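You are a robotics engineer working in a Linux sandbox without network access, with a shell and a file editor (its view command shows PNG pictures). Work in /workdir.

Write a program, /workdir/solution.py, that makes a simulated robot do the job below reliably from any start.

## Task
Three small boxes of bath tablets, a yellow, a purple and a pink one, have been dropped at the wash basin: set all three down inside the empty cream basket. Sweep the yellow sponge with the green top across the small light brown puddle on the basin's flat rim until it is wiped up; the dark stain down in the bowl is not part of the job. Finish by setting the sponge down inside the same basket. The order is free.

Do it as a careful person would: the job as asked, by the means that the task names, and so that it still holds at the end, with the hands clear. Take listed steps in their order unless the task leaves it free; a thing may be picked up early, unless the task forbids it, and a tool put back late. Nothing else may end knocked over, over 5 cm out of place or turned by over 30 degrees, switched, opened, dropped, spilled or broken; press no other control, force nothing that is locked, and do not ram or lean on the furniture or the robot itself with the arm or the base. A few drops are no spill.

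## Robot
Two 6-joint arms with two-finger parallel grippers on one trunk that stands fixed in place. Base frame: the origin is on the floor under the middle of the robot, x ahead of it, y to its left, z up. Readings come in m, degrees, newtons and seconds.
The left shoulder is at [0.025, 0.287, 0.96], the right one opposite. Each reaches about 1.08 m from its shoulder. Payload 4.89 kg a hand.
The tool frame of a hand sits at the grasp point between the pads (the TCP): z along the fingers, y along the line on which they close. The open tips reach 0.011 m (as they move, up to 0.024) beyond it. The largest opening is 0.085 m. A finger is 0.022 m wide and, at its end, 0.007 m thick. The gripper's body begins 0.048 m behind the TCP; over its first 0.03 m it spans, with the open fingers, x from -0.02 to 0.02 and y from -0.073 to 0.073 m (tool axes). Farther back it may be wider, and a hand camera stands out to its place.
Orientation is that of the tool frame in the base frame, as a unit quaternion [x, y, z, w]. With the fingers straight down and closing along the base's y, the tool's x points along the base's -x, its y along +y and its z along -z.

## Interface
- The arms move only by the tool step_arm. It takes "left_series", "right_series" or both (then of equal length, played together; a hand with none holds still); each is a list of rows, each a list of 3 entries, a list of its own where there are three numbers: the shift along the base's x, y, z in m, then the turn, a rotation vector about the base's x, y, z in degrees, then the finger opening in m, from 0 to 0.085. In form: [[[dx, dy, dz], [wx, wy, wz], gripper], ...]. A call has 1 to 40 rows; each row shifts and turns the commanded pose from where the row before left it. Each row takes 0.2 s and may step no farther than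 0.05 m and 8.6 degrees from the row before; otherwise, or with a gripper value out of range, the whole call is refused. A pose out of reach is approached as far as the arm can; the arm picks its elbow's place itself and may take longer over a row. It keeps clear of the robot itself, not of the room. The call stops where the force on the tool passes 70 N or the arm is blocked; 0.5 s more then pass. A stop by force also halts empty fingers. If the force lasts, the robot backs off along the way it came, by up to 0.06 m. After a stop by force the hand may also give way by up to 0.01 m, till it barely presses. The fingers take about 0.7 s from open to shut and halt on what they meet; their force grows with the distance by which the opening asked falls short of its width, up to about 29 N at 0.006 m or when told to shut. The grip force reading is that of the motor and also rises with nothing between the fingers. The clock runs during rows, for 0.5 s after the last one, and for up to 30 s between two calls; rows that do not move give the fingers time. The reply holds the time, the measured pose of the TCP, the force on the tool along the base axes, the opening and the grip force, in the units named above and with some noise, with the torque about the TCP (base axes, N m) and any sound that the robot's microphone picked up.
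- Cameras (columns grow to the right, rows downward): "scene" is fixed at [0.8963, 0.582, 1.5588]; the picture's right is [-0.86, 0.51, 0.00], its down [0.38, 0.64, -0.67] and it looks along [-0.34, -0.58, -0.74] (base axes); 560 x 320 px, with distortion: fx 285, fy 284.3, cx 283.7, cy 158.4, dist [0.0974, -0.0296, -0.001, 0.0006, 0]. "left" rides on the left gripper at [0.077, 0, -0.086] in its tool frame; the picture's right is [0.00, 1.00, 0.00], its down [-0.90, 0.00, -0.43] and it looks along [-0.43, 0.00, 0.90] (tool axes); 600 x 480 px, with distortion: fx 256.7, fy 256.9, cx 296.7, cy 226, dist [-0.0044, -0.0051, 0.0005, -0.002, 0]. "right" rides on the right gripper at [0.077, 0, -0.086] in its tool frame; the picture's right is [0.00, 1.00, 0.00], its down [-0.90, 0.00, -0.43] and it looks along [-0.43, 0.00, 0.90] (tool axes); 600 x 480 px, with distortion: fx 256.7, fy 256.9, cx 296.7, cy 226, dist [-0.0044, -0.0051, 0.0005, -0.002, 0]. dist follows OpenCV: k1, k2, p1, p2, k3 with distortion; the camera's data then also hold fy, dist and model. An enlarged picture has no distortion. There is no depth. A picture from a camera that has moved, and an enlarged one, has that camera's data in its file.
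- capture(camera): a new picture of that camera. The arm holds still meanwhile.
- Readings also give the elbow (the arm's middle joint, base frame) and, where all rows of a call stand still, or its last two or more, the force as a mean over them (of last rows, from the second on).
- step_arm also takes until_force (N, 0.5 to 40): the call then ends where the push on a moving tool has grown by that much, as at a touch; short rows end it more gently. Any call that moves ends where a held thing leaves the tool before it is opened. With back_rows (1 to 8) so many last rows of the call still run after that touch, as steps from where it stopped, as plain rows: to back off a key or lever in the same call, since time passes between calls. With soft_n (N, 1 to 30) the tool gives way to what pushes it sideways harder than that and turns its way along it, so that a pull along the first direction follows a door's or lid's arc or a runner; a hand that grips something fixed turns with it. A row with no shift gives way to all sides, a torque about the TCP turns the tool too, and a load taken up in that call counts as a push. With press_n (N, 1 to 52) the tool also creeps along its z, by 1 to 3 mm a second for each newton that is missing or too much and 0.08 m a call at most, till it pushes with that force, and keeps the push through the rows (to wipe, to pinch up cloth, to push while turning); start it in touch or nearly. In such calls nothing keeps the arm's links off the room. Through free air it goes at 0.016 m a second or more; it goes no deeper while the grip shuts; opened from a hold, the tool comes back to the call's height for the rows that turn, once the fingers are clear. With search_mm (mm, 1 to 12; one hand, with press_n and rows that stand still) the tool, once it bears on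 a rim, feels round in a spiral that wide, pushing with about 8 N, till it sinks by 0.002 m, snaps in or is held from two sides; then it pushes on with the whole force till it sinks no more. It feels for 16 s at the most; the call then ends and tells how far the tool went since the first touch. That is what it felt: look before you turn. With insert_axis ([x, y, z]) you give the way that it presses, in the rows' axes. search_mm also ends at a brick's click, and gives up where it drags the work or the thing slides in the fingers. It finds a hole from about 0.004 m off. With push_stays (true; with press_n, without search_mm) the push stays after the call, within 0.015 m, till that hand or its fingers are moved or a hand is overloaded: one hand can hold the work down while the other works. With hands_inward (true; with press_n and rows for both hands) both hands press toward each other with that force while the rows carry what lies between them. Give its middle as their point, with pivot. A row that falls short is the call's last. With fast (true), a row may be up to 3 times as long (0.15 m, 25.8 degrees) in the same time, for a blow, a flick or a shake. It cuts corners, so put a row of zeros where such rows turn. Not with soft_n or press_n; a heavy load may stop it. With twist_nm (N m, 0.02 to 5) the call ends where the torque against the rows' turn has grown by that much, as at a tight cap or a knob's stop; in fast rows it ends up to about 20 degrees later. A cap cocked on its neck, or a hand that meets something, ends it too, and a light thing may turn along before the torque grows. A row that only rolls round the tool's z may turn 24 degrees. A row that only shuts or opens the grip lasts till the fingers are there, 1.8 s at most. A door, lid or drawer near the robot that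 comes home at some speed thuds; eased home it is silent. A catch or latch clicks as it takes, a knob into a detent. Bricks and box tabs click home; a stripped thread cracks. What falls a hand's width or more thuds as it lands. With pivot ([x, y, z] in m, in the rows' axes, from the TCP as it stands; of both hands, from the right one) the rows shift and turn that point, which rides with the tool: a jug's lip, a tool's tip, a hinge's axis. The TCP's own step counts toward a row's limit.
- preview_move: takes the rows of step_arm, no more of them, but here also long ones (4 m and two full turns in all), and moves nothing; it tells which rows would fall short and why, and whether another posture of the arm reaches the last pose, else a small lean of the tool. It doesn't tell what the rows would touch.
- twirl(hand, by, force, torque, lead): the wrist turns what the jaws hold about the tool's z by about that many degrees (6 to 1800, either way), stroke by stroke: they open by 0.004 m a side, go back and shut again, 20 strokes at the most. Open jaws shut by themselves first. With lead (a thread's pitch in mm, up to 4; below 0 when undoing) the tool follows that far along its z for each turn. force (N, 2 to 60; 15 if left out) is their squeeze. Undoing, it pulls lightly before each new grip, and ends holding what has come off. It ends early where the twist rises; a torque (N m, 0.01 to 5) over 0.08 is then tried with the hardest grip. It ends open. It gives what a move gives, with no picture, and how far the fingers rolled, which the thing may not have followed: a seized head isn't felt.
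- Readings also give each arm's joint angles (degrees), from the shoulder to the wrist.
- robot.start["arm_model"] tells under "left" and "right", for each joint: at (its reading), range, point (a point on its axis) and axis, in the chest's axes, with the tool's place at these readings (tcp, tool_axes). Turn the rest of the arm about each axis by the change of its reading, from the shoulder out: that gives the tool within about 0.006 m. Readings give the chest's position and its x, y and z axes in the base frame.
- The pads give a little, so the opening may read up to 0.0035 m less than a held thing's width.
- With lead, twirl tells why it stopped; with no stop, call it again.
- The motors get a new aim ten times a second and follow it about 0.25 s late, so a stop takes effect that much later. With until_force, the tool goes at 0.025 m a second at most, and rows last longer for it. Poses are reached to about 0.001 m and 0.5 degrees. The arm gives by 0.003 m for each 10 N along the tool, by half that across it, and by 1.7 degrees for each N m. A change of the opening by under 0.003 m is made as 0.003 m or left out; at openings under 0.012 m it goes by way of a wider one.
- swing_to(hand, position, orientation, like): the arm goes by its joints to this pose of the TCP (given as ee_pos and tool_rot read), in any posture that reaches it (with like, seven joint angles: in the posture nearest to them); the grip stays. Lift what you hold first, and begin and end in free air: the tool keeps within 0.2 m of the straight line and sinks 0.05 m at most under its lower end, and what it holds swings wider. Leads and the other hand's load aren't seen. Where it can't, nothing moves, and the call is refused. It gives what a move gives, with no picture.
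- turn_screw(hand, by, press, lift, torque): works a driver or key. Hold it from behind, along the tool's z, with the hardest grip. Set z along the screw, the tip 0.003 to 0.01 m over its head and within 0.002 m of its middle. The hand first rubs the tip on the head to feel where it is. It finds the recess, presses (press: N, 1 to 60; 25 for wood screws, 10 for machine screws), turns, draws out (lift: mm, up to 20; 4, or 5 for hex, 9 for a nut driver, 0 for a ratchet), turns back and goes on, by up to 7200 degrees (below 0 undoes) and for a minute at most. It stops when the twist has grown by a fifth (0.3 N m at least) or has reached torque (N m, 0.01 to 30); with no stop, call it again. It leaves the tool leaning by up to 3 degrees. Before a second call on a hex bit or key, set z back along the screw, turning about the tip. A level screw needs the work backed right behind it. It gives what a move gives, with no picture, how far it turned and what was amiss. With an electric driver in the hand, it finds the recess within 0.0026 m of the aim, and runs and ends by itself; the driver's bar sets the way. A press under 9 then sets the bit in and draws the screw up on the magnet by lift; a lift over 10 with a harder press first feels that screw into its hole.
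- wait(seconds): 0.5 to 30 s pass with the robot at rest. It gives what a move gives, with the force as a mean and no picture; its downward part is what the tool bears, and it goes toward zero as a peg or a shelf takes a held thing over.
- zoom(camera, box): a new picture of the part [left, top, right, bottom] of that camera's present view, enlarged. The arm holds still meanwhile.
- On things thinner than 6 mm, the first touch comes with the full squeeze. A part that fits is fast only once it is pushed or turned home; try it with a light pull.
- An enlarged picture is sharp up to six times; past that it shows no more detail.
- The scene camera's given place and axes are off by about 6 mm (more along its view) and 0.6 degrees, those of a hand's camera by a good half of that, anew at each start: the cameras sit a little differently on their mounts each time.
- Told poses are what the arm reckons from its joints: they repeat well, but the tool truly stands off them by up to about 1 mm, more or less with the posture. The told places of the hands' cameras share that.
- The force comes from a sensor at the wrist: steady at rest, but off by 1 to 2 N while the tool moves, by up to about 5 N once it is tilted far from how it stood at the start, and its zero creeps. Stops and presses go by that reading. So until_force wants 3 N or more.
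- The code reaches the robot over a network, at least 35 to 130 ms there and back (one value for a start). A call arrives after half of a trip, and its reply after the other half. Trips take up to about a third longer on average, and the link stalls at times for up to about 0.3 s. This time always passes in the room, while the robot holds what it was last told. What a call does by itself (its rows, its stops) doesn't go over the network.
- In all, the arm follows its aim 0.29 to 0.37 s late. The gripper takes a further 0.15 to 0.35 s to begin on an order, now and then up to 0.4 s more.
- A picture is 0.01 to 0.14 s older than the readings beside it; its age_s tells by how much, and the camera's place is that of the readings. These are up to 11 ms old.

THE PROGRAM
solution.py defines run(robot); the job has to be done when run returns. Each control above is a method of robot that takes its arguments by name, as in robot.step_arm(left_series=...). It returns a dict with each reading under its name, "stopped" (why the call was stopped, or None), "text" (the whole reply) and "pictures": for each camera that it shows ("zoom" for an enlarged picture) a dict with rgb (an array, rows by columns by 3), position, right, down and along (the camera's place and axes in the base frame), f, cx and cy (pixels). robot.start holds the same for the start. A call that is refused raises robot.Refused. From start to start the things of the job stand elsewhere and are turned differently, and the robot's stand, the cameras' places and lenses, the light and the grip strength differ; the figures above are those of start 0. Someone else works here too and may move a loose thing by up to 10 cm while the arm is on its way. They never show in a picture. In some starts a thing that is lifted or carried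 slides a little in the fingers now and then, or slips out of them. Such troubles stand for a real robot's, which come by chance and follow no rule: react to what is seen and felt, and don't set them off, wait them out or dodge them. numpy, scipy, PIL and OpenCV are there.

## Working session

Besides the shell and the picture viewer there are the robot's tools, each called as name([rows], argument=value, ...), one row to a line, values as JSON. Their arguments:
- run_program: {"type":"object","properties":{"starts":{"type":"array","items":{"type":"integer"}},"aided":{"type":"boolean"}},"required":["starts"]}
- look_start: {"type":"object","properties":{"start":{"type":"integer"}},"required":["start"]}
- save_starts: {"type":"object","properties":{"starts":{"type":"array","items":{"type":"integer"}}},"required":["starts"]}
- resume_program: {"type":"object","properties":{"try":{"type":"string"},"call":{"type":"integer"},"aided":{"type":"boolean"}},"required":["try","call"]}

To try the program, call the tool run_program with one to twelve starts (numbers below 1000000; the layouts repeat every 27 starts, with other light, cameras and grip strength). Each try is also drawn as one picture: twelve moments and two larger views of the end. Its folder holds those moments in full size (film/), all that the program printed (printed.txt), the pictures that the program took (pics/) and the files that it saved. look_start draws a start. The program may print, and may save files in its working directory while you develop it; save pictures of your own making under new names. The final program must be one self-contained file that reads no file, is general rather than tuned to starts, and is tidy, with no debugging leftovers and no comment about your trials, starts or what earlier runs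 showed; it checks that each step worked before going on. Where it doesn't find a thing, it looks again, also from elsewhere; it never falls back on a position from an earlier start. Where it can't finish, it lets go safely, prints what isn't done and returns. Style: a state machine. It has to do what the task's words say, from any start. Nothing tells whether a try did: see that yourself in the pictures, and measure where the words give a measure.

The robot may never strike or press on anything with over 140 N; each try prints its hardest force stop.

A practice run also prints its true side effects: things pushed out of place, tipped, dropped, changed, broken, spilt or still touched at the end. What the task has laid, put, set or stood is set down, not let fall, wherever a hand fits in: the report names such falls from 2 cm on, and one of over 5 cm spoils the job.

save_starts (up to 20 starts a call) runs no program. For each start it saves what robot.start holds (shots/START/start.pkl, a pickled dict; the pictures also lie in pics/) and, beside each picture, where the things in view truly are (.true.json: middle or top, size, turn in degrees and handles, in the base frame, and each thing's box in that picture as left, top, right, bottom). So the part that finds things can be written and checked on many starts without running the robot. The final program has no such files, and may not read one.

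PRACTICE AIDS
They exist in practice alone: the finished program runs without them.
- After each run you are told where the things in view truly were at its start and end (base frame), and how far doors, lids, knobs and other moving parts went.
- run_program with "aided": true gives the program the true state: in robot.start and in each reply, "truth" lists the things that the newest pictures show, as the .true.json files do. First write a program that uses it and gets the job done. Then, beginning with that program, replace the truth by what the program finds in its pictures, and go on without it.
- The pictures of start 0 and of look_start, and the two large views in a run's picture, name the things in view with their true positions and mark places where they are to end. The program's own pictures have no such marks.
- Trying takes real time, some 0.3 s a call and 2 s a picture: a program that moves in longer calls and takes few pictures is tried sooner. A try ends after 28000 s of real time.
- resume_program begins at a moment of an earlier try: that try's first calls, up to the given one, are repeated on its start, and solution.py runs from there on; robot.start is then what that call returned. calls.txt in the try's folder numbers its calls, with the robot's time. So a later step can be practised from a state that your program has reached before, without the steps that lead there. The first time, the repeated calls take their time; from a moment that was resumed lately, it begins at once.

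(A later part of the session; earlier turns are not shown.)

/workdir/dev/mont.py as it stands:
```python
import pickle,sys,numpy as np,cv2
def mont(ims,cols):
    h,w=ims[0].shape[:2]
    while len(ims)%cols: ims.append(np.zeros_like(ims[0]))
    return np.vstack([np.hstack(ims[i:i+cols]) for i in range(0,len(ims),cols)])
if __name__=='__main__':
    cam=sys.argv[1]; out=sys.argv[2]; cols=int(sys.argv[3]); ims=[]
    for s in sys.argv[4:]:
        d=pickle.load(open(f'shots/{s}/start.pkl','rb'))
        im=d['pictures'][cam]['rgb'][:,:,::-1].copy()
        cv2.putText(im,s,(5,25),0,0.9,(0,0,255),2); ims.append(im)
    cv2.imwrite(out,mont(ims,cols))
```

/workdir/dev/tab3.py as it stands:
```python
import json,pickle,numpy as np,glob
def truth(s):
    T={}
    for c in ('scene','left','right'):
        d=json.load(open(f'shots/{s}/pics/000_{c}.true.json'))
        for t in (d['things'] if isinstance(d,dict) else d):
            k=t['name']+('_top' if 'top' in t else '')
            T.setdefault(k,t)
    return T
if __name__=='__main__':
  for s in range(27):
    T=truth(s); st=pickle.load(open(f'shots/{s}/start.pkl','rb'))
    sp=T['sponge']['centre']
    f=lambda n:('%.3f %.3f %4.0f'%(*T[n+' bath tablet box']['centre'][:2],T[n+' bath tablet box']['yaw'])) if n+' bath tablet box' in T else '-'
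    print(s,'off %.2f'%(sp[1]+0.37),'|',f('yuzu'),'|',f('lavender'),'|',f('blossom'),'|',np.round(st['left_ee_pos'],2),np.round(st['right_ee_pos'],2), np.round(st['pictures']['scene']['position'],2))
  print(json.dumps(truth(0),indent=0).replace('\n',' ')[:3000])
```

```bash
cd /workdir && cat src/p3.py
```

```text
# ------------------------------------------------------------------ moving

class Trouble(Exception):
    """A step did not go as planned."""


class Arm:
    """One arm: its kinematics, its latest readings and its plain motions."""

    def __init__(self, robot, hand):
        self.robot, self.hand = robot, hand
        model = robot.start["arm_model"][hand]
        chest, chest_axes = np.array(robot.start["chest position"]), np.array(robot.start["chest axes"])
        self.used = [i for i, (low, high) in enumerate(model["range"]) if high > low]
        self.home = np.radians(model["at"])[self.used]
        self.limits = np.radians(model["range"])[self.used]
        self.pivots = np.array(model["point"])[self.used] @ chest_axes + chest
        self.axes = np.array(model["axis"])[self.used] @ chest_axes
        self.home_tool = make_pose(np.array(model["tcp"]) @ chest_axes + chest,
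                                   (np.array(model["tool_axes"]) @ chest_axes).T)
        self.opening = MAX_OPENING  # as asked; `width` is the opening as read
        self.read(robot.start)

    def read(self, reply):
        self.tool = make_pose(reply[f"{self.hand}_ee_pos"], Rotation.from_quat(reply[f"{self.hand}_tool_rot"]).as_matrix())
        self.joints = np.radians(reply[f"{self.hand}_joint angles"])[self.used]
        self.width = reply[f"{self.hand}_opening"]
        self.squeezing = reply[f"{self.hand}_grasp_force"] > 2.0

    def forward(self, joints):
        """Tool poses, joint points and joint axes for rows of joint angles."""
        motion, pivots, axes = make_pose(np.zeros((len(joints), 3))), [], []
        for pivot, axis, angle in zip(self.pivots, self.axes, (joints - self.home).T):
            pivots.append(motion[:, :3, :3] @ pivot + motion[:, :3, 3])
            axes.append(motion[:, :3, :3] @ axis)
            rotation = Rotation.from_rotvec(angle[:, None] * axis).as_matrix()
            motion = motion @ make_pose(pivot - rotation @ pivot, rotation)
        return motion @ self.home_tool, np.stack(pivots, 1), np.stack(axes, 1)

    def solve(self, tools, seeds=None):
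        """Joint angles for tool poses, in the arm's present posture, and which poses they reach."""
        joints = np.array(np.broadcast_to(self.home if seeds is None else seeds, (len(tools), 6)))
        open_rows = np.arange(len(tools))
        for _ in range(24):
            now, pivots, axes = self.forward(joints[open_rows])
            twist = Rotation.from_matrix(tools[open_rows, :3, :3] @ np.swapaxes(now[:, :3, :3], 1, 2)).as_rotvec()
            error = np.hstack([tools[open_rows, :3, 3] - now[:, :3, 3], 0.3 * twist])
            effect = np.concatenate([np.cross(axes, now[:, None, :3, 3] - pivots), 0.3 * axes], 2)
            step = np.linalg.solve(effect @ np.swapaxes(effect, 1, 2) + 1e-5 * np.eye(6), effect @ error[..., None])[..., 0]
            joints[open_rows] += step / np.maximum(1, np.abs(step).max(1, keepdims=True) / 0.4)
            joints[:, 2] = np.maximum(joints[:, 2], 0.3)  # keep the elbow a little bent
            open_rows = open_rows[np.linalg.norm(error, axis=1) > 3e-4]
            if not len(open_rows):
                break
        joints[:, 5] = (joints[:, 5] + np.pi) % (2 * np.pi) - np.pi
        reached = ((joints > self.limits[:, 0] + 0.03) & (joints < self.limits[:, 1] - 0.03)).all(1)
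        reached &= np.sin(joints[:, 4]) > 0.4
        reached[open_rows] = False
        return joints, reached

    def spheres(self, joints):
        """Centres and radii of spheres that fill the links; the last one holds the gripper."""
        tools, pivots, _ = self.forward(joints)
        _, shoulder, elbow, wrist1, wrist2, _ = np.moveaxis(pivots, 1, 0)
        tcp, ahead = tools[:, :3, 3], tools[:, :3, 2]
        inward, wrist3 = wrist2 - wrist1, tcp - 0.242 * ahead
        links = [(shoulder, elbow + inward, 0.058, 6), (elbow + inward / 2, elbow, 0.06, 2), (elbow, wrist1, 0.045, 11),
                 (wrist1 - 0.18 * inward, wrist2, 0.045, 6), (wrist2 - 0.2 * (wrist3 - wrist2), wrist3, 0.045, 4),
                 (wrist3 - 0.02 * ahead, tcp - 0.115 * ahead, 0.041, 8), (tcp - 0.06 * ahead, tcp, 0.1, 1)]
        centres = np.concatenate([np.linspace(a, b, count, axis=1) for a, b, _, count in links], 1)
        return centres, np.concatenate([np.full(count, radius) for _, _, radius, count in links])

    def swing(self, start, end, step, eased=False):
        """Joint angles on the straight way between two postures, about `step` of travel apart."""
        tools = self.forward(np.linspace(start, end, 9))[0]
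        travel = max(np.linalg.norm(np.diff(tools[:, :3, 3], axis=0), axis=1).max() * 8,
                     max(angle_between(a, b) for a, b in zip(tools, tools[1:])) * 8 * 0.0045)
        share = np.linspace(0, 1, int(travel / step * (1.5 if eased else 1)) + 3)[1:]
        return start + np.outer(share * share * (3 - 2 * share) if eased else share, end - start), travel

    def follow(self, tools, **options):
        """Lead the tool through poses, one a row.  Returns why it was stopped, or None."""
        poses = np.concatenate([self.tool[None], tools])
        shifts = np.diff(poses[:, :3, 3], axis=0)
        turns = Rotation.from_matrix(poses[1:, :3, :3] @ np.swapaxes(poses[:-1, :3, :3], 1, 2)).as_rotvec(degrees=True)
        rows = [[shift, twist, float(self.opening)] for shift, twist in zip(shifts.tolist(), turns.tolist())]
        for first in range(0, len(rows), 40):
            reply = self.robot.step_arm(**{f"{self.hand}_series": rows[first:first + 40]}, **options)
            self.read(reply)
            if reply["stopped"]:
                return reply["stopped"]
        return None

    def travel(self, tools):
        """Follow poses through free air and make sure of arriving."""
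        stopped = self.follow(tools)
        if stopped:
            raise Trouble(f"the {self.hand} arm was stopped: {stopped}")
        if np.linalg.norm(self.tool[:3, 3] - tools[-1][:3, 3]) > 0.006 or angle_between(self.tool, tools[-1]) > 3:
            raise Trouble(f"the {self.hand} arm fell short")

    def line(self, tool, step):
        """Poses on the straight way to a pose that is turned hardly at all from the present one."""
        count = int(np.linalg.norm(tool[:3, 3] - self.tool[:3, 3]) / step) + 1
        return make_pose(np.linspace(self.tool[:3, 3], tool[:3, 3], count + 1)[1:], tool[:3, :3])

    def rise(self, height):
        self.travel(self.line(raised(self.tool, height), 0.01))

    def feel_to(self, tool, step):
        """Go straight to a pose but stop at a touch.  Returns why it was stopped, or None."""
        return self.follow(self.line(tool, step), until_force=4.0)

    def set_fingers(self, opening):
        self.opening = opening
        self.follow(np.repeat(self.tool[None], 6, 0))

    def view(self, reply=None):
        reply = reply or self.robot.capture(camera=self.hand)
        return View(reply["pictures"][self.hand], self.tool, self.width)


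class Grip:
    """How a thing sits in a hand: its frame (z up, y from pad to pad) as seen from the tool."""

    LEANS = (0, 16, -16, 22, -22, 30, -30, 38, -38, 45, -45)

    def __init__(self, name, pose, size):
        self.pose, self.size, self.width = pose, size, size[1]
        self.tool_in_thing = np.linalg.inv(pose)
        self.lean = np.degrees(np.arccos(np.clip(-pose[2, 2], -1, 1)))
        self.wide, self.loose = min(self.width + 0.025, MAX_OPENING), self.width + 0.008
        self.squeeze = self.closed(name, self.width)

    @staticmethod
    def closed(name, width):
        """The opening that holds a thing; sponge and boxes give, so this sets the force."""
        return width * 0.7 if name == SPONGE else width - 0.008

    def body(self):
        """Points of the thing in the tool frame, less the sole on which it will stand."""
        corners = CORNERS * self.size
        corners[::2, 2] += 0.012
        return transform(self.pose, surface_points(corners))

    @classmethod
    def options(cls, name, size):
        """The grips from above on a thing whose y side fits between the fingers."""
        grips = []
        for lean in cls.LEANS if size[1] < 0.07 else ():
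            axes = turn("y", 180 + lean)
            depth = min(0.018 if name == SPONGE else 0.026, size[2] - 0.005 - 0.011 * abs(axes[0, 2]))
            tips = np.array([-depth / 2 * np.tan(np.radians(lean)), 0, size[2] / 2 - depth])
            tool = make_pose(tips - fingertip(cls.closed(name, size[1])) * axes[:, 2], axes)
            grips.append(cls(name, np.linalg.inv(tool), size))
        return grips


class Planner:
    """Chooses grips, places and ways by the room that they leave round hand, arm and load."""

    HOVER = 0.085  # a hand comes down on a thing or a place from this height
    AMPLE, ENOUGH, LEAST = 0.012, 0.007, 0.002  # clearances
    BOX_SLOTS = [(0.054, 0.04), (0.054, 0.005), (0.054, -0.03)]  # abreast in the far half of the basket
    FLAT_SLOT = (-0.052, 0.0)

    def __init__(self, world, arms):
        self.world, self.arms = world, arms

    def room_for(self, poses, points, name, limit):
        """The least distance of a posed body from everything but the named thing, up to a limit."""
        cloud = transform(poses, points)
        room = np.minimum(self.world.basin.gap(cloud).min(1) + 0.006, limit)
        reach = np.linalg.norm(points, axis=1).max() + limit
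        for block in self.world.obstacles(name):
            near = block.gap(poses[:, :3, 3]) < reach
            if near.any():
                room[near] = np.minimum(room[near], block.gap(cloud[near]).min(1))
        return room

    def clearance(self, arm, joints, points, name, limit):
        """Like room_for, for an arm in these postures with these points on its tool."""
        centres, radii = arm.spheres(joints)
        gaps = [shape.gap(centres[:, :-1]) - radii[:-1] for shape in self.world.obstacles(name) + [self.world.basin]]
        return np.minimum(np.min(gaps, (0, 2)) - 0.004, self.room_for(arm.forward(joints)[0], points, name, limit))

    def arms_apart(self, arm, joints):
        """The distance of an arm in these postures from the other arm as it stands."""
        other, = (each for each in self.arms.values() if each is not arm)
        (centres, radii), (theirs, their_radii) = arm.spheres(joints), other.spheres(other.joints[None])
        return (np.linalg.norm(centres[:, :, None] - theirs[0], axis=-1) - radii[:, None] - their_radii).min((1, 2))

    def shaft(self, arm, tools, points, name, heights=(0, HOVER, 0.025, 0.055)):
        """The clearance of tool poses and of the way straight up from them; -1 out of reach."""
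        room, joints = np.full(len(tools), self.AMPLE), np.tile(arm.home, (len(tools), 1))
        for height in heights:
            alive = np.flatnonzero(room > 0)
            if len(alive):
                joints[alive], reached = arm.solve(raised(tools[alive], height), joints[alive])
                room[alive[~reached]], alive = -1, alive[reached]
            if len(alive):
                room[alive] = np.minimum(room[alive], self.clearance(arm, joints[alive], points, name, self.AMPLE))
        return room

    def room_to_take(self, arm, name, grips, poses):
        """Clearance for each grip (rows) on the thing in each pose (columns)."""
        tools = np.array([poses @ grip.tool_in_thing for grip in grips])
        room = self.shaft(arm, tools.reshape(-1, 4, 4), gripper_points(grips[0].wide), name)
        return room.reshape(len(grips), -1)

    def room_to_put(self, arm, name, grips, poses):
        """Clearance for setting the thing down with each grip (rows) in each pose (columns)."""
        tools = np.array([poses @ grip.tool_in_thing for grip in grips])
        room = self.shaft(arm, tools.reshape(-1, 4, 4), gripper_points(grips[0].loose), name)
        return np.minimum(room.reshape(len(grips), -1), self.room_beside(name, grips[0], poses))

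    def room_beside(self, name, grip, poses):
        return self.room_for(poses, transform(grip.tool_in_thing, grip.body()), name, self.AMPLE)

    def basket_spots(self, name, size):
        """Poses in the basket worth trying: the next free slot, else on a flat box, else anywhere."""
        basket = self.world.basket

        def on_floor(spots, yaws=(90, -90)):
            return np.array([basket.pose @ make_pose([u, v, size[2] / 2], turn("z", yaw))
                             for u, v in spots for yaw in yaws])

        nudges = np.array([(0, 0), (0, 0.003), (0, -0.003), (-0.005, 0), (0.005, 0)])
        standing = name != SPONGE and size[2] > size.min()
        groups = [on_floor(nudges + slot) for slot in (self.BOX_SLOTS if standing else [self.FLAT_SLOT])]
        for other, block in self.world.things.items():
            top = block.corners()[:, 2].max() - Basket.FLOOR
            if other not in (name, SPONGE) and not standing and basket.holds(block) and top < 0.03:
                groups.append(raised(on_floor(nudges + basket.inside.local(block.centre)[:2] * [1, 0.6]), top))
        groups.append(on_floor(grid(np.arange(0.08, -0.081, -0.01), np.arange(0.04, -0.041, -0.01))))
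        grips, best, best_room = Grip.options(name, size), groups[0], -1.0
        for poses in groups:
            poses = poses[self.room_beside(name, grips[0], poses) > self.LEAST]
            room = self.room_to_put(self.arms["left"], name, grips[1:7], poses).max() if len(poses) else -1.0
            if room > best_room:
                best, best_room = poses, room
            if best_room >= 0.005:
                break
        return best

    def basket_places(self, name, grips):
        """For each grip of the left hand, its best pose in the basket and the clearance there."""
        if name != SPONGE and grips[0].size[0] > grips[0].width:  # a box goes in held by its ends
            return np.full(len(grips), -1.0), [None] * len(grips)
        poses = self.basket_spots(name, grips[0].size)
        room = self.room_to_put(self.arms["left"], name, grips, poses)
        best = np.argmax(np.minimum(room, 0.009) + 0.1 * room - 1e-3 * np.linspace(0, 1, len(poses)), 1)
        return room[np.arange(len(grips)), best], poses[best]

    def lanes(self, puddle, size, yaw):
        """Poses of the sponge at the far and near ends of the strokes that cover the puddle."""
        (near, right), (far, left) = puddle[:, :2].min(0), puddle[:, :2].max(0)
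        inset = min(size[0] / 2 - 0.015, (left - right) / 2)
        lanes = np.linspace(left - inset, right + inset, int((left - right - 2 * inset) / (0.45 * size[0])) + 2)
        ends = [[(x, y, Basin.RIM + size[2] / 2) for x in (max(far + 0.025, near + 0.07), near + 0.012)] for y in lanes]
        return make_pose(ends, turn("z", yaw))

    def wiping_lanes(self, puddle, grips):
        """For each grip of the right hand, the best strokes over the puddle and their clearance."""
        choices = np.array([self.lanes(puddle, grips[0].size, yaw) for yaw in (90, -90, 75, -75, 105, -105)])
        room = self.room_to_put(self.arms["right"], SPONGE, grips, choices.reshape(-1, 4, 4))
        room = room.reshape(len(grips), len(choices), -1).min(2)
        return room.max(1), choices[np.argmax(room - 1e-4 * np.arange(len(choices)), 1)]

    def room_to_use(self, name, grips, puddle):
        """Clearance of each grip for wiping the puddle or, if none is given, for the basket."""
        return (self.basket_places(name, grips) if puddle is None else self.wiping_lanes(puddle, grips))[0]

    def handovers(self, name, size, puddle):
        """Poses on the bowl's clean floor from which the hand that needs the thing can use it."""
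        world, taker = self.world, self.arms["left" if puddle is None else "right"]
        spots = grid(np.arange(-0.09, 0.07, 0.025), np.arange(-0.15, 0.16, 0.025), [0]) + world.basin.origin
        spots[:, 2] = Basin.FLOOR + size[2] / 2
        half = np.hypot(*size[:2]) / 2
        level = (world.basin.PROFILE[1, 0] - world.basin.radius(spots)[0]) * world.basin.radius(spots)[1] - 0.8 * half
        free = np.min([block.gap(spots) for block in world.obstacles(name)], 0) - half
        clean = np.linalg.norm(spots[:, None, :2] - world.stain[:, :2], axis=-1).min(1, initial=1) - half
        merit = np.minimum(free, 0.05) + np.minimum(clean, 0.01) * (2 if name == SPONGE else 0.2)
        merit -= 0.02 * np.linalg.norm(spots[:, :2] - taker.pivots[0, :2], axis=1)
        spots = spots[np.argsort(np.where(level > 0, -merit, np.inf))[:6]]
        poses = make_pose(spots[:, None], turn("z", np.arange(0, 360, 20))).reshape(-1, 4, 4)
        room = np.full(len(poses), -1.0)
        for quarter in range(4):
            frames = poses @ make_pose([0, 0, 0], turn("z", 90 * quarter))
            if quarter < 2:
                options = Grip.options(name, size[[quarter, 1 - quarter, 2]])
                use = self.room_to_use(name, options, puddle) if options else []
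                kept = [i for i in np.argsort(use)[::-1][:3] if use[i] > self.LEAST]
                for side in (frames, frames @ make_pose([0, 0, 0], turn("z", 180))) if kept else ():
                    take = self.room_to_take(taker, name, [options[i] for i in kept], side)
                    room = np.maximum(room, np.minimum(take, use[kept, None]).max(0))
        return poses[room > self.LEAST], room[room > self.LEAST]

    def handover_places(self, arm, name, grips, puddle):
        """For each grip, the best handover pose and the clearance of putting and taking it there."""
        poses, onward = self.handovers(name, grips[0].size, puddle)
        if not len(poses):
            return np.full(len(grips), -1.0), [None] * len(grips)
        room = np.minimum(self.room_to_put(arm, name, grips, poses), onward)
        upright = np.array([(poses @ grip.tool_in_thing)[:, :2, 0] for grip in grips]) @ -arm.tool[:2, 0]
        best = np.argmax(room - 1e-3 * np.linspace(0, 1, len(poses)) - 2e-4 * upright, 1)
        return room[np.arange(len(grips)), best], poses[best]

    def grasp(self, arm, name, judge):
        """The best tool pose and grip to take a thing with, given a judge of what the grip is good for."""
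        best, best_merit = None, -np.inf
        frames = self.world.things[name].relabelled()
        for pair in (frames[:2], frames[2:]):
            grips = Grip.options(name, pair[0].size)
            poses = np.array([frame.pose for frame in pair])
            take = self.room_to_take(arm, name, grips, poses) if grips else np.zeros((0, 2))
            kept = np.flatnonzero((take > self.LEAST).any(1))
            for i, use in zip(kept, judge([grips[i] for i in kept]) if len(kept) else ()):
                for pose, room in zip(poses, take[i]):
                    tool = pose @ grips[i].tool_in_thing
                    merit = min(room, use) + 0.2 * (room + use) - 3e-5 * grips[i].lean - 1e-5 * angle_between(tool, arm.tool)
                    if min(room, use) > self.LEAST and merit > best_merit:
                        best, best_merit = Grasp(arm, tool, grips[i], min(room, use)), merit
        return best

    def route(self, arm, goal, points, name):
        """Postures that lead to a pose, over raised points if the straight way is tight."""
        hub = self.world.basin.origin + [-0.1, 0.06 if arm.hand == "left" else -0.08, 1.0]
        layers = [[arm.tool], raised(arm.tool, [0.05, 0.12, 0.2]), make_pose(hub, [arm.tool[:3, :3], goal[:3, :3]]),
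                  raised(goal, [0.05, 0.12, 0.2]), [goal]]
        joints, reached = arm.solve(np.concatenate(layers), arm.joints)
        if not reached[-1]:
            raise Trouble(f"the {arm.hand} arm can't reach there")
        joints[0] = arm.solve(arm.tool[None], arm.joints)[0][0] if reached[0] else arm.joints
        layer_of = np.repeat(np.arange(len(layers)), [len(layer) for layer in layers])
        ways = {0: (0.0, np.inf, [0])}  # per posture: cost, least clearance, postures on the way
        for end in np.flatnonzero(reached[1:]) + 1:
            choices = []
            for start, (cost, least, way) in ways.items():
                if layer_of[start] < layer_of[end]:
                    steps, travel = arm.swing(joints[start], joints[end], 0.02)
                    room = np.minimum(self.clearance(arm, steps, points, name, 0.035), self.arms_apart(arm, steps))
                    tight = travel * np.mean((0.035 - room) ** 2) / 0.01 ** 2 + 50 * np.maximum(0.006 - room, 0).sum()
                    choices.append((cost + travel + 0.05 + tight, min(least, room.min()), way + [end]))
            ways[end] = min(choices)
        _, least, way = ways[len(joints) - 1]
        if DEBUG: DEBUG("route", arm.hand, way, least, None)
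        if least < min(self.clearance(arm, joints[:1], points, name, 0.035)[0] - 0.002, 0.0):
            raise Trouble(f"no free way for the {arm.hand} arm")
        return joints[way]


class Grasp:
    """A planned grasp: the arm, its tool pose, the grip that this gives and the least clearance."""

    def __init__(self, arm, tool, grip, room):
        self.arm, self.tool, self.grip, self.room = arm, tool, grip, room
```

```bash
cd /workdir && cat src/p4.py; cat src/debug.py; cat dev/lib.py; cat dev/show.py
```

```text
# ------------------------------------------------------------------ the job

State = enum.Enum("State", "SURVEY CHOOSE PLAN APPROACH GRASP WIPE CARRY SET_DOWN RECOVER INSPECT DONE")


def pointing(yaw=0, ahead=0, right=0):
    """Tool axes with the fingers down, turned about the vertical, then tipped ahead or to the right."""
    return turn("x", -right) @ turn("y", -ahead) @ turn("z", yaw) @ turn("y", 180)


class Job:
    """The state machine.  Each state's method does one step, checks it and names the next state."""

    STATIONS = {  # hand, place from the middle of the bowl, tool axes
        "left rest": ("left", (-0.2, 0.27, 1.1), pointing()),
        "right rest": ("right", (-0.255, -0.23, 1.08), pointing(ahead=15)),
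        "bowl": ("left", (-0.04, 0.03, 0.97), pointing()),
        "basket": ("left", (-0.015, 0.35, 1.02), pointing()),
        "rim": ("right", (-0.09, -0.25, 0.96), pointing(90, right=25)),
        "bowl, right": ("right", (-0.06, -0.1, 0.97), pointing(90)),
        "bowl, left": ("left", (-0.03, 0.13, 0.97), pointing(-90)),
        "back": ("left", (0.0, 0.12, 1.0), pointing(ahead=22))}
    SEARCH = ("bowl", "basket", "rim", "bowl, right", "bowl, left", "back")
    MOST_STEPS, MOST_TROUBLES, MOST_WIPES = 260, 7, 4

    def __init__(self, robot):
        self.robot = robot
        self.arms = {hand: Arm(robot, hand) for hand in HANDS}
        self.world = self.planner = None
        self.name = self.grasp = None  # the thing in work and how it is to be taken
        self.arm = self.grip = None    # the arm in work and its grip while it holds the thing
        self.target = None             # where the held thing is to stand
        self.puddle = None             # the wet points that were last seen
        self.dry = self.swept = False  # the rim was seen dry; it was swept since it was last seen
        self.wipes = self.looks = self.inspections = 0
        self.delivered, self.troubles = set(), dict.fromkeys(THINGS + (None,), 0)

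    def run(self):
        steps = {State.SURVEY: self.survey, State.CHOOSE: self.choose, State.PLAN: self.plan,
                 State.APPROACH: self.approach, State.GRASP: self.take, State.WIPE: self.wipe,
                 State.CARRY: self.carry, State.SET_DOWN: self.set_down, State.RECOVER: self.recover,
                 State.INSPECT: self.inspect}
        state = State.SURVEY
        for _ in range(self.MOST_STEPS):
            if DEBUG: DEBUG("state", state.name, self.name, self, None)
            try:
                state = steps[state]()
            except (Trouble, self.robot.Refused) as trouble:
                print(f"{state.name.lower()}, {self.name or 'looking round'}: {trouble}")
                self.troubles[self.name] += 1
                state = State.RECOVER
            if state is State.DONE or self.troubles[None] >= self.MOST_TROUBLES:
                break
        self.finish()

    # -------------------------------------------------------------- shared steps

    def go(self, arm, tool):
        """Take an arm through free air to a pose, with whatever it holds."""
        loaded = self.grip is not None and arm is self.arm
        points = gripper_points(self.grip.width if loaded else arm.opening)
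        if loaded:
            points = np.vstack([points, self.grip.body()])
        way = self.planner.route(arm, tool, points, self.name if loaded else None)
        for start, end in zip(way, way[1:]):
            arm.travel(arm.forward(arm.swing(start, end, 0.025 if loaded else 0.035, eased=True)[0])[0])

    def station(self, name):
        hand, place, axes = self.STATIONS[name]
        return self.arms[hand], make_pose(self.world.basin.origin + place, axes)

    def rest(self, hand):
        arm, tool = self.station(f"{hand} rest")
        if np.linalg.norm(arm.tool[:3, 3] - tool[:3, 3]) > 0.03:
            self.go(arm, tool)

    def work_at(self, arm, tool):
        """Go to a pose once the other arm is out of the way."""
        self.rest("right" if arm.hand == "left" else "left")
        self.go(arm, tool)

    def look(self, arm):
        view = arm.view()
        view.sort_colours(self.world.basin, self.world.basket)
        return view

    def look_from(self, station):
        arm, tool = self.station(station)
        self.work_at(arm, tool)
        if arm.opening < MAX_OPENING and not (self.grip and arm is self.arm):
            arm.set_fingers(MAX_OPENING)
        return self.look(arm)

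    def notice(self, view):
        """Update the things that are not in a hand; returns the names of those seen."""
        names = [name for name in THINGS[::-1] if not (self.grip and name == self.name)]
        return {name for name in names if self.world.find_thing(name, [view])}

    def seek(self, name):
        """Look for a thing from one station after another."""
        first = ("rim",) if name == SPONGE and not self.wipes else ()
        for station in first + self.SEARCH:
            if name in self.notice(self.look_from(station)):
                return
        raise Trouble("it is nowhere to be seen")

    def seek_basket(self):
        for station in ("basket", "left rest", "bowl, left"):
            view = self.look_from(station)
            if self.world.find_basket(view):
                return view
        raise Trouble("the basket is nowhere to be seen")

    def check_rim(self):
        """Find the puddle, or what is left of it; only a clear view of its place shows it dry."""
        for station in ("rim", "right rest", "bowl, right"):
            view = self.look_from(station)
            self.notice(view)
            patches, seen = self.world.find_puddle(view)
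            if DEBUG: DEBUG("puddle", station, patches, seen, [view])
            if self.puddle is None and patches and len(patches[0]) > 100:
                self.puddle = patches[0]
                return
            if self.puddle is not None:
                middle = self.puddle.mean(0)
                left_over = [patch for patch in patches if np.linalg.norm(patch.mean(0) - middle) < 0.1]
                shown = (np.linalg.norm(self.puddle[::5, None] - seen[np.linalg.norm(seen - middle, axis=1) < 0.1],
                                        axis=-1).min(1, initial=1) < 0.003).mean()
                if left_over or shown > 0.95:
                    self.puddle = np.vstack([self.puddle] + left_over)
                    self.dry, self.swept = not left_over, False
                    return
        raise Trouble("the puddle's place can't be seen")

    def check_grip(self):
        """Look how the thing sits in the hand, and raise Trouble if it is gone."""
        view = self.look(self.arm)
        held = self.world.find_held(self.name, view, Block(self.arm.tool @ self.grip.pose, self.grip.size))
        if held is not None:
            self.grip = Grip(self.name, np.linalg.inv(self.arm.tool) @ held.pose, held.size)
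        elif not self.arm.squeezing:
            self.grip = None
            raise Trouble("it is not in the hand")
        return view

    def to_wipe(self):
        """The puddle if the thing in work is wanted for wiping, else None."""
        wanted = self.name == SPONGE and not (self.dry or self.swept) and self.wipes < self.MOST_WIPES
        return self.puddle if wanted else None

    def destination(self):
        """Where the held thing goes next: into the basket if this grip can do it, else to a handover."""
        if self.arm.hand == "left" and self.to_wipe() is None:
            (room,), (pose,) = self.planner.basket_places(self.name, [self.grip])
            if room > Planner.LEAST:
                return pose
        (room,), (pose,) = self.planner.handover_places(self.arm, self.name, [self.grip], self.to_wipe())
        if room < Planner.LEAST:
            raise Trouble("no free place to set it down")
        return pose

    def let_go(self):
        """Lower the held thing into the bowl till it touches, and open the hand."""
        spot = self.world.basin.origin + [-0.01, 0.06 if self.arm.hand == "left" else -0.06, 0.85]
        self.go(self.arm, make_pose(spot, pointing()))
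        self.arm.feel_to(raised(self.arm.tool, Basin.FLOOR - spot[2]), 0.004)
        self.grip = None
        self.world.things.pop(self.name, None)
        self.arm.set_fingers(MAX_OPENING)
        self.arm.rise(0.12)

    # -------------------------------------------------------------- states

    def survey(self):
        """Find the basin, the basket, the stain and the things."""
        if self.world is None:
            views = [arm.view() if self.troubles[None] else arm.view(self.robot.start) for arm in self.arms.values()]
            basin = find_basin(views + [View(self.robot.start["pictures"]["scene"])])
            if basin is None:
                for arm in self.arms.values():
                    arm.travel(arm.line(make_pose([-0.02, -0.05 * arm.tool[1, 3], 0.02]) @ arm.tool, 0.01))
                raise Trouble("the basin is not recognised")
            self.world = World(basin)
            self.planner = Planner(self.world, self.arms)
        basket_view = self.seek_basket()
        bowl_view = self.look_from("bowl")
        self.world.basin = find_basin([basket_view, bowl_view], self.world.basin) or self.world.basin
        self.world.find_stain(bowl_view)
        self.notice(bowl_view)
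        return State.CHOOSE

    def choose(self):
        """The boxes, nearest to the basket first; then the sponge."""
        world, self.name, self.looks = self.world, None, 0
        todo = [name for name in THINGS if name not in self.delivered and self.troubles[name] < self.MOST_TROUBLES]
        if not todo:
            return State.INSPECT
        self.name = max(todo, key=lambda name: (name != SPONGE, name in world.things and world.things[name].centre[1] + 9))
        if self.name == SPONGE and not self.dry and (self.puddle is None or self.swept):
            self.check_rim()
        if self.name not in world.things:
            self.seek(self.name)
        return State.PLAN

    def plan(self):
        """Take the thing with the hand that needs it if there is room, else for a handover."""
        planner, name, puddle = self.planner, self.name, self.to_wipe()
        user = self.arms["left" if puddle is None else "right"]
        grasp = planner.grasp(user, name, lambda grips: planner.room_to_use(name, grips, puddle))
        for arm in self.arms.values():
            if grasp is None or grasp.room < Planner.ENOUGH:
                other = planner.grasp(arm, name, lambda grips: planner.handover_places(arm, name, grips, puddle)[0])
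                if other and (grasp is None or other.room > grasp.room + 0.003):
                    grasp = other
        if grasp is None:
            raise Trouble("no grasp with room round it")
        self.grasp, self.arm = grasp, grasp.arm
        return State.APPROACH

    def approach(self):
        """Hover over the thing and make sure that it still stands as planned."""
        planned = self.world.things[self.name]
        self.arm.opening = self.grasp.grip.wide
        self.work_at(self.arm, raised(self.grasp.tool, Planner.HOVER))
        if self.name not in self.notice(self.look(self.arm)):
            raise Trouble("it is not where it was")
        self.looks += 1
        if self.world.things[self.name].differs_by(planned) < (0.003 if self.looks < 3 else 0.007):
            return State.GRASP
        if self.looks > 6:
            raise Trouble("its place doesn't become clear")
        return State.PLAN

    def take(self):
        """Come down round the thing, close on it, lift it and see that it came along."""
        arm, grip, planned = self.arm, self.grasp.grip, self.world.things[self.name]
        if arm.feel_to(self.grasp.tool, 0.005):
            raise Trouble("the hand touched something on the way down")
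        seen = self.world.find_thing(self.name, [self.look(arm)])
        if not seen or np.linalg.norm((self.world.things[self.name].centre - planned.centre)[:2]) > 0.011:
            raise Trouble("it is not between the fingers")
        arm.set_fingers(grip.squeeze)
        if not arm.squeezing:
            raise Trouble("the fingers closed on nothing")
        self.grip, self.looks = grip, 0
        del self.world.things[self.name]
        arm.rise(Planner.HOVER)
        self.check_grip()
        return self.onward()

    def onward(self):
        """The state that follows once the thing is safely in the hand."""
        puddle, self.target = self.to_wipe(), None
        if puddle is not None and self.arm.hand == "right":
            if self.planner.wiping_lanes(puddle, [self.grip])[0][0] > Planner.LEAST:
                return State.WIPE
        return State.CARRY

    def wipe(self):
        """Press the sponge on the rim and sweep it to and fro over the puddle, lane by lane."""
        arm = self.arm
        lanes = self.planner.wiping_lanes(self.puddle, [self.grip])[1][0] @ self.grip.tool_in_thing
        self.work_at(arm, raised(lanes[0, 0], 0.04))
        if not arm.feel_to(raised(lanes[0, 0], -0.012), 0.003) or arm.tool[2, 3] > lanes[0, 0, 2, 3] + 0.02:
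            raise Trouble("the sponge did not come down on the rim")
        self.wipes += 1
        for far, near in lanes:
            ends = [arm.tool[:2, 3], far[:2, 3], near[:2, 3], far[:2, 3]]
            path = np.vstack([np.linspace(a, b, int(np.linalg.norm(b - a) / 0.009) + 4)[1:] for a, b in zip(ends, ends[1:])])
            stopped = arm.follow(make_pose(stack_xyz(*path.T, arm.tool[2, 3]), far[:3, :3]),
                                 press_n=6.0, insert_axis=[0, 0, -1])
            if stopped:
                raise Trouble(f"the stroke was stopped: {stopped}")
        self.swept = True
        arm.rise(0.06)
        self.check_grip()
        return State.CARRY

    def carry(self):
        """Bring the thing over its place and make sure that grip and place are still as planned."""
        if self.target is None:
            self.target = self.destination()
        planned = self.target @ self.grip.tool_in_thing
        self.work_at(self.arm, raised(planned, Planner.HOVER))
        view = self.check_grip()
        if self.world.basket.covers(self.target[:3, 3]):
            if not self.world.find_basket(view):
                self.notice(self.seek_basket())
                self.target = None
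                raise Trouble("the basket is not where it was")
        self.notice(view)
        self.target, self.looks = self.destination(), self.looks + 1
        now = self.target @ self.grip.tool_in_thing
        if np.linalg.norm(now[:3, 3] - planned[:3, 3]) < 0.012 and angle_between(now, planned) < 6:
            self.go(self.arm, raised(now, Planner.HOVER))
            return State.SET_DOWN
        if self.looks > 5:
            raise Trouble("the place for it doesn't become clear")
        return State.CARRY

    def set_down(self):
        """Lower the thing till it stands, let go, rise and see where it is."""
        arm, tool = self.arm, self.target @ self.grip.tool_in_thing
        if not (arm.feel_to(raised(tool, 0.012), 0.005) or arm.feel_to(raised(tool, -0.015), 0.002)):
            raise Trouble("it met no ground")
        if arm.tool[2, 3] > tool[2, 3] + 0.006:
            self.check_grip()
            sole = Block(arm.tool @ self.grip.pose, self.grip.size).corners()[:, 2].min()
            if sole > self.target[2, 3] - self.grip.size[2] / 2 + 0.008:
                raise Trouble("something is in its way")
        arm.set_fingers(self.grip.loose)
        self.world.things[self.name], self.grip = Block(arm.tool @ self.grip.pose, self.grip.size), None
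        arm.rise(Planner.HOVER)
        if not self.world.find_thing(self.name, [self.look(arm)]):
            raise Trouble("it is not where it was set down")
        if self.world.in_basket(self.name):
            self.delivered.add(self.name)
        return State.CHOOSE

    def recover(self):
        """Get clear, find out whether the hand still holds the thing, and else look for it anew."""
        if self.name is None:
            return State.SURVEY
        arm, self.looks = self.arm, 0
        if arm is not None:
            if self.grip is None and arm.opening < self.grasp.grip.loose:
                arm.set_fingers(self.grasp.grip.loose)
            height = np.clip(self.world.support(arm.tool[:3, 3]) + 0.13 - arm.tool[2, 3], 0, 0.1)
            if height > 0.005:
                arm.follow(arm.line(raised(arm.tool, height), 0.01))
        if self.grip is not None:
            self.check_grip()
            if self.troubles[self.name] < self.MOST_TROUBLES:
                return self.onward()
            self.let_go()
        self.world.things.pop(self.name, None)
        return State.CHOOSE

    def inspect(self):
        """See that all lies in the basket; what has left it is fetched again."""
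        seen = self.notice(self.seek_basket())
        sponge = self.world.things.get(SPONGE)
        for name in sorted(self.delivered):
            covered = name != SPONGE and sponge and sponge.gap(self.world.things[name].centre) < 0.03
            if not (self.world.in_basket(name) and (name in seen or covered)):
                self.delivered.remove(name)
                self.troubles[name] += 1
                del self.world.things[name]
        left_over = [name for name in THINGS if name not in self.delivered and self.troubles[name] < self.MOST_TROUBLES]
        return State.CHOOSE if left_over else State.DONE

    def finish(self):
        """Leave the hands empty and clear, and tell what is not done."""
        try:
            if self.grip is not None:
                self.let_go()
            for hand in HANDS if self.world else ():
                self.rest(hand)
        except (Trouble, self.robot.Refused) as trouble:
            print(f"Not done: clearing the hands ({trouble}).")
        undone = [f"the {name} is not set down in the basket" for name in THINGS if name not in self.delivered]
        undone += [] if self.dry else ["the puddle is not wiped up"]
        print("Not done: " + "; ".join(undone) + "." if undone else "Done: the rim is dry and all lies in the basket.")


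def run(robot):
    Job(robot).run()


# ---- development harness
import pickle as _pk, time as _tm
_TN={'yellow box':'yuzu bath tablet box','purple box':'lavender bath tablet box','pink box':'blossom bath tablet box','sponge':'sponge'}
_LOG=open('log.txt','w',buffering=1)
def print(*a):
    _LOG.write(' '.join(map(str,a))+'\n')
    if str(a[0]).startswith(('Done','Not done')): __import__('builtins').print(*a)
class _Spy:
    def __init__(s,r):
        s.r=r; s.start=r.start; s.Refused=r.Refused; s.last=r.start; s.truth={}; s.shots=[]; s.job=None; s.note(r.start)
    def note(s,rep):
        if rep.get('truth') is not None and rep.get('pictures'):
            for t in rep['truth']:
                k=t['name']+('_top' if 'top' in t else '')
                old=s.truth.get(k)
                if old and k not in('baby oil bottle','toothbrush') and 'centre' in t and k not in _TN.values() and np.linalg.norm(np.subtract(old['centre'],t['centre']))>0.003: print('   !! moved',k,old['centre'],t['centre'],old.get('yaw'),t.get('yaw'))
                s.truth[k]=t
            s.fresh={t['name'] for t in rep['truth']}
    def step_arm(s,**kw):
        rep=s.last=s.r.step_arm(**kw)
        h='left' if 'left_series' in kw else 'right'
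        if rep['stopped'] or 'press_n' in kw or 'ound' in rep['text'] or 'hear' in rep['text']:
            extra=[l for l in rep['text'].split('\n') if not l.startswith(('left','right','chest','time_s'))]
            print('   ..',h,'t',rep['time_s'],rep[h+'_ee_pos'],'F',rep[h+'_contact_force'],'w',rep[h+'_opening'],'g',rep[h+'_grasp_force'],' / '.join(extra).replace('the force on the tool changed by as much as was asked; the commanded pose now lies on','TOUCH')[:200])
        return rep
    def capture(s,camera):
        rep=s.r.capture(camera=camera); s.note(rep); j=s.job; a=j.arms[camera]; w=j.world
        s.shots.append(dict(hand=camera,picture=rep['pictures'][camera],tool=a.tool,width=a.width,truth=dict(s.truth),state=s.state,name=j.name,time=s.last['time_s'],
            grip=j.grip and (j.grip.pose,j.grip.size),basin=w and w.basin.origin,basket=w and w.basket and w.basket.place,things=w and {k:(b.pose,b.size) for k,b in w.things.items()}))
        return rep
def run(robot):
    global DEBUG
    spy=_Spy(robot); np.set_printoptions(precision=3,suppress=True,linewidth=200); t0=_tm.process_time()
    def DEBUG(kind,name,a,b,views):
        n=len(spy.shots)-1
        if kind=='state':
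            spy.job=b; spy.state=name; extra=''
            if name=='APPROACH': g=b.grasp; extra=f'{g.arm.hand} room {g.room*1000:.0f} lean {g.grip.lean:.0f} w {g.grip.width} camup {g.tool[2,0]>0}'
            if name=='SET_DOWN': extra=f'{b.target[:3,3]} uv {b.world.basket.inside.local(b.target[:3,3])[:2]} lean {b.grip.lean:.0f} w {b.arm.width}'
            print(f"[{spy.last['time_s']:.0f}s cpu {_tm.process_time()-t0:.0f}] {name} {a or ''} {extra}")
        elif kind in('thing','held'):
            if a is None: 
                if name==spy.job.name: print(f'   #{n} {kind} {name} none')
                return
            t=spy.truth.get(_TN[name]); e=''
            if t and _TN[name] in spy.fresh:
                e=f" err {((a.centre-t['centre'])*1000).round().astype(int)}"
                if 'tilt' in t: e+=f" true tilt {t['tilt']}"
                if 'yaw' in t and t.get('tilt',9)<5 and name!=SPONGE:
                    ax=a.pose[:3,np.argmax(a.size*(1-abs(a.pose[2,:3])))]; e+=f" dyaw {(np.degrees(np.arctan2(ax[1],ax[0]))-t['yaw']+90)%180-90:.0f}"
            if kind=='held':
                g=np.linalg.inv(spy.job.arm.tool); e+=f" g {spy.last[spy.job.arm.hand+'_grasp_force']} w {spy.job.arm.width} adj {((g@a.pose-spy.job.grip.pose)[:3,3]*1000).round()} {angle_between(g@a.pose,spy.job.grip.pose):.0f}"
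            thin=a.pose[:3,np.argmin(a.size)]
            if name==spy.job.name or (b>0.6 and not(t and np.linalg.norm(a.centre-t['centre'])<0.01)): print(f"   #{n} {kind} {name} {b:.2f} {a.centre} thin-elev {np.degrees(np.arcsin(min(1,abs(thin[2])))):.0f}{e}")
        elif kind=='basket':
            t=spy.truth.get('soap basket_top')
            print(f'   #{n} basket {b:.2f}',a and a.place,'' if not(a and t) else f"err {((a.place[:2]-t['top'][:2])*1000).round()} {(a.place[2]-t['yaw']-90+180)%360-180:.1f}")
        elif kind=='basin': print('   basin',a,f'{b:.2f}')
        elif kind=='route':
            if b<0.012: print('   route',name,[int(i) for i in a],f'least {b*1000:.0f}')
        elif kind=='puddle': print(f'   #{n} puddle',name,[(len(p),p.min(0)[:2],p.max(0)[:2]) for p in a],len(b))
    try: Job(spy).run()
    finally: _pk.dump(spy.shots,open('shots.pkl','wb'))
import sys,pickle,glob,time,json,os
sys.path.insert(0,'/workdir/dev')
from tab3 import truth
from mont import mont
for f in sorted(glob.glob('/workdir/src/p[0-9].py')): exec(compile(open(f).read(),f,'exec'))
np.set_printoptions(precision=3,suppress=True,linewidth=200)
def start(s): return pickle.load(open(f'/workdir/shots/{s}/start.pkl','rb'))
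def tool_of(r,h): return make_pose(r[h+'_ee_pos'],Rotation.from_quat(r[h+'_tool_rot']).as_matrix())
def start_views(st): return [View(st['pictures'][h],tool_of(st,h),st[h+'_opening']) for h in HANDS]+[View(st['pictures']['scene'])]
def shots(run): return pickle.load(open(glob.glob("/workdir/runs/%03d_start%s/shots.pkl"%(int(str(run).split(":")[0]),(str(run).split(":")+["*"])[1]))[0],"rb"))
def world_of(sh):
    w=World(Basin(sh['basin'][:2]))
    if sh['basket'] is not None: w.basket=Basket(*sh['basket'])
    w.things={k:Block(*v) for k,v in (sh['things'] or {}).items()}
    return w
def view_of(sh,w):
    global DEBUG
    old=DEBUG; DEBUG=lambda *a:None
    v=View(sh['picture'],sh['tool'],sh['width']); v.sort_colours(w.basin,w.basket); DEBUG=old; return v
PAL={'stain':(40,40,40),'cream':(200,255,255),'puddle':(0,160,160),'handle':(0,80,200),'sponge':(255,255,0),'yellow box':(0,255,255),'green':(0,200,0),'purple box':(255,0,120),'pink box':(200,120,255)}
def paint(v):
    m=np.full(v.rgb.shape,110,np.uint8)
    for k,c in PAL.items(): m[v.colour[k]]=c
    m[v.hidden]=0; return m
def pic(v,g=1.25): return np.ascontiguousarray(np.clip(v.rgb[:,:,::-1]*g,0,255).astype(np.uint8))
def wire(im,v,b,c=(0,0,255)):
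    q=v.project(b.corners())
    for i,j in EDGES: cv2.line(im,tuple((q[i]*16).astype(int)),tuple((q[j]*16).astype(int)),c,1,cv2.LINE_AA,4)
exec(open('/workdir/dev/lib.py').read())
S=shots(sys.argv[1]); A=[];B=[]
for i in map(int,sys.argv[2:]):
    sh=S[i]; w=world_of(sh); v=view_of(sh,w); im=pic(v); m=paint(v); nx=world_of(S[min(i+1,len(S)-1)])
    for b in list(nx.things.values())+([nx.basket.inside] if nx.basket else []): wire(m,v,b)
    cv2.putText(im,f"{i} {sh['state']} {sh['name']}",(5,470),0,0.7,(0,255,255),2); A.append(im); B.append(m)
n=len(A)
im=mont(A+B,n) if n<=3 else mont([x for k in range(0,n,3) for x in (A[k:k+3]+[A[0]*0]*3)[:3]+(B[k:k+3]+[A[0]*0]*3)[:3]],3)
cv2.imwrite('/workdir/dev/m1.png',cv2.resize(im,None,fx=0.75,fy=0.75,interpolation=cv2.INTER_AREA))
```

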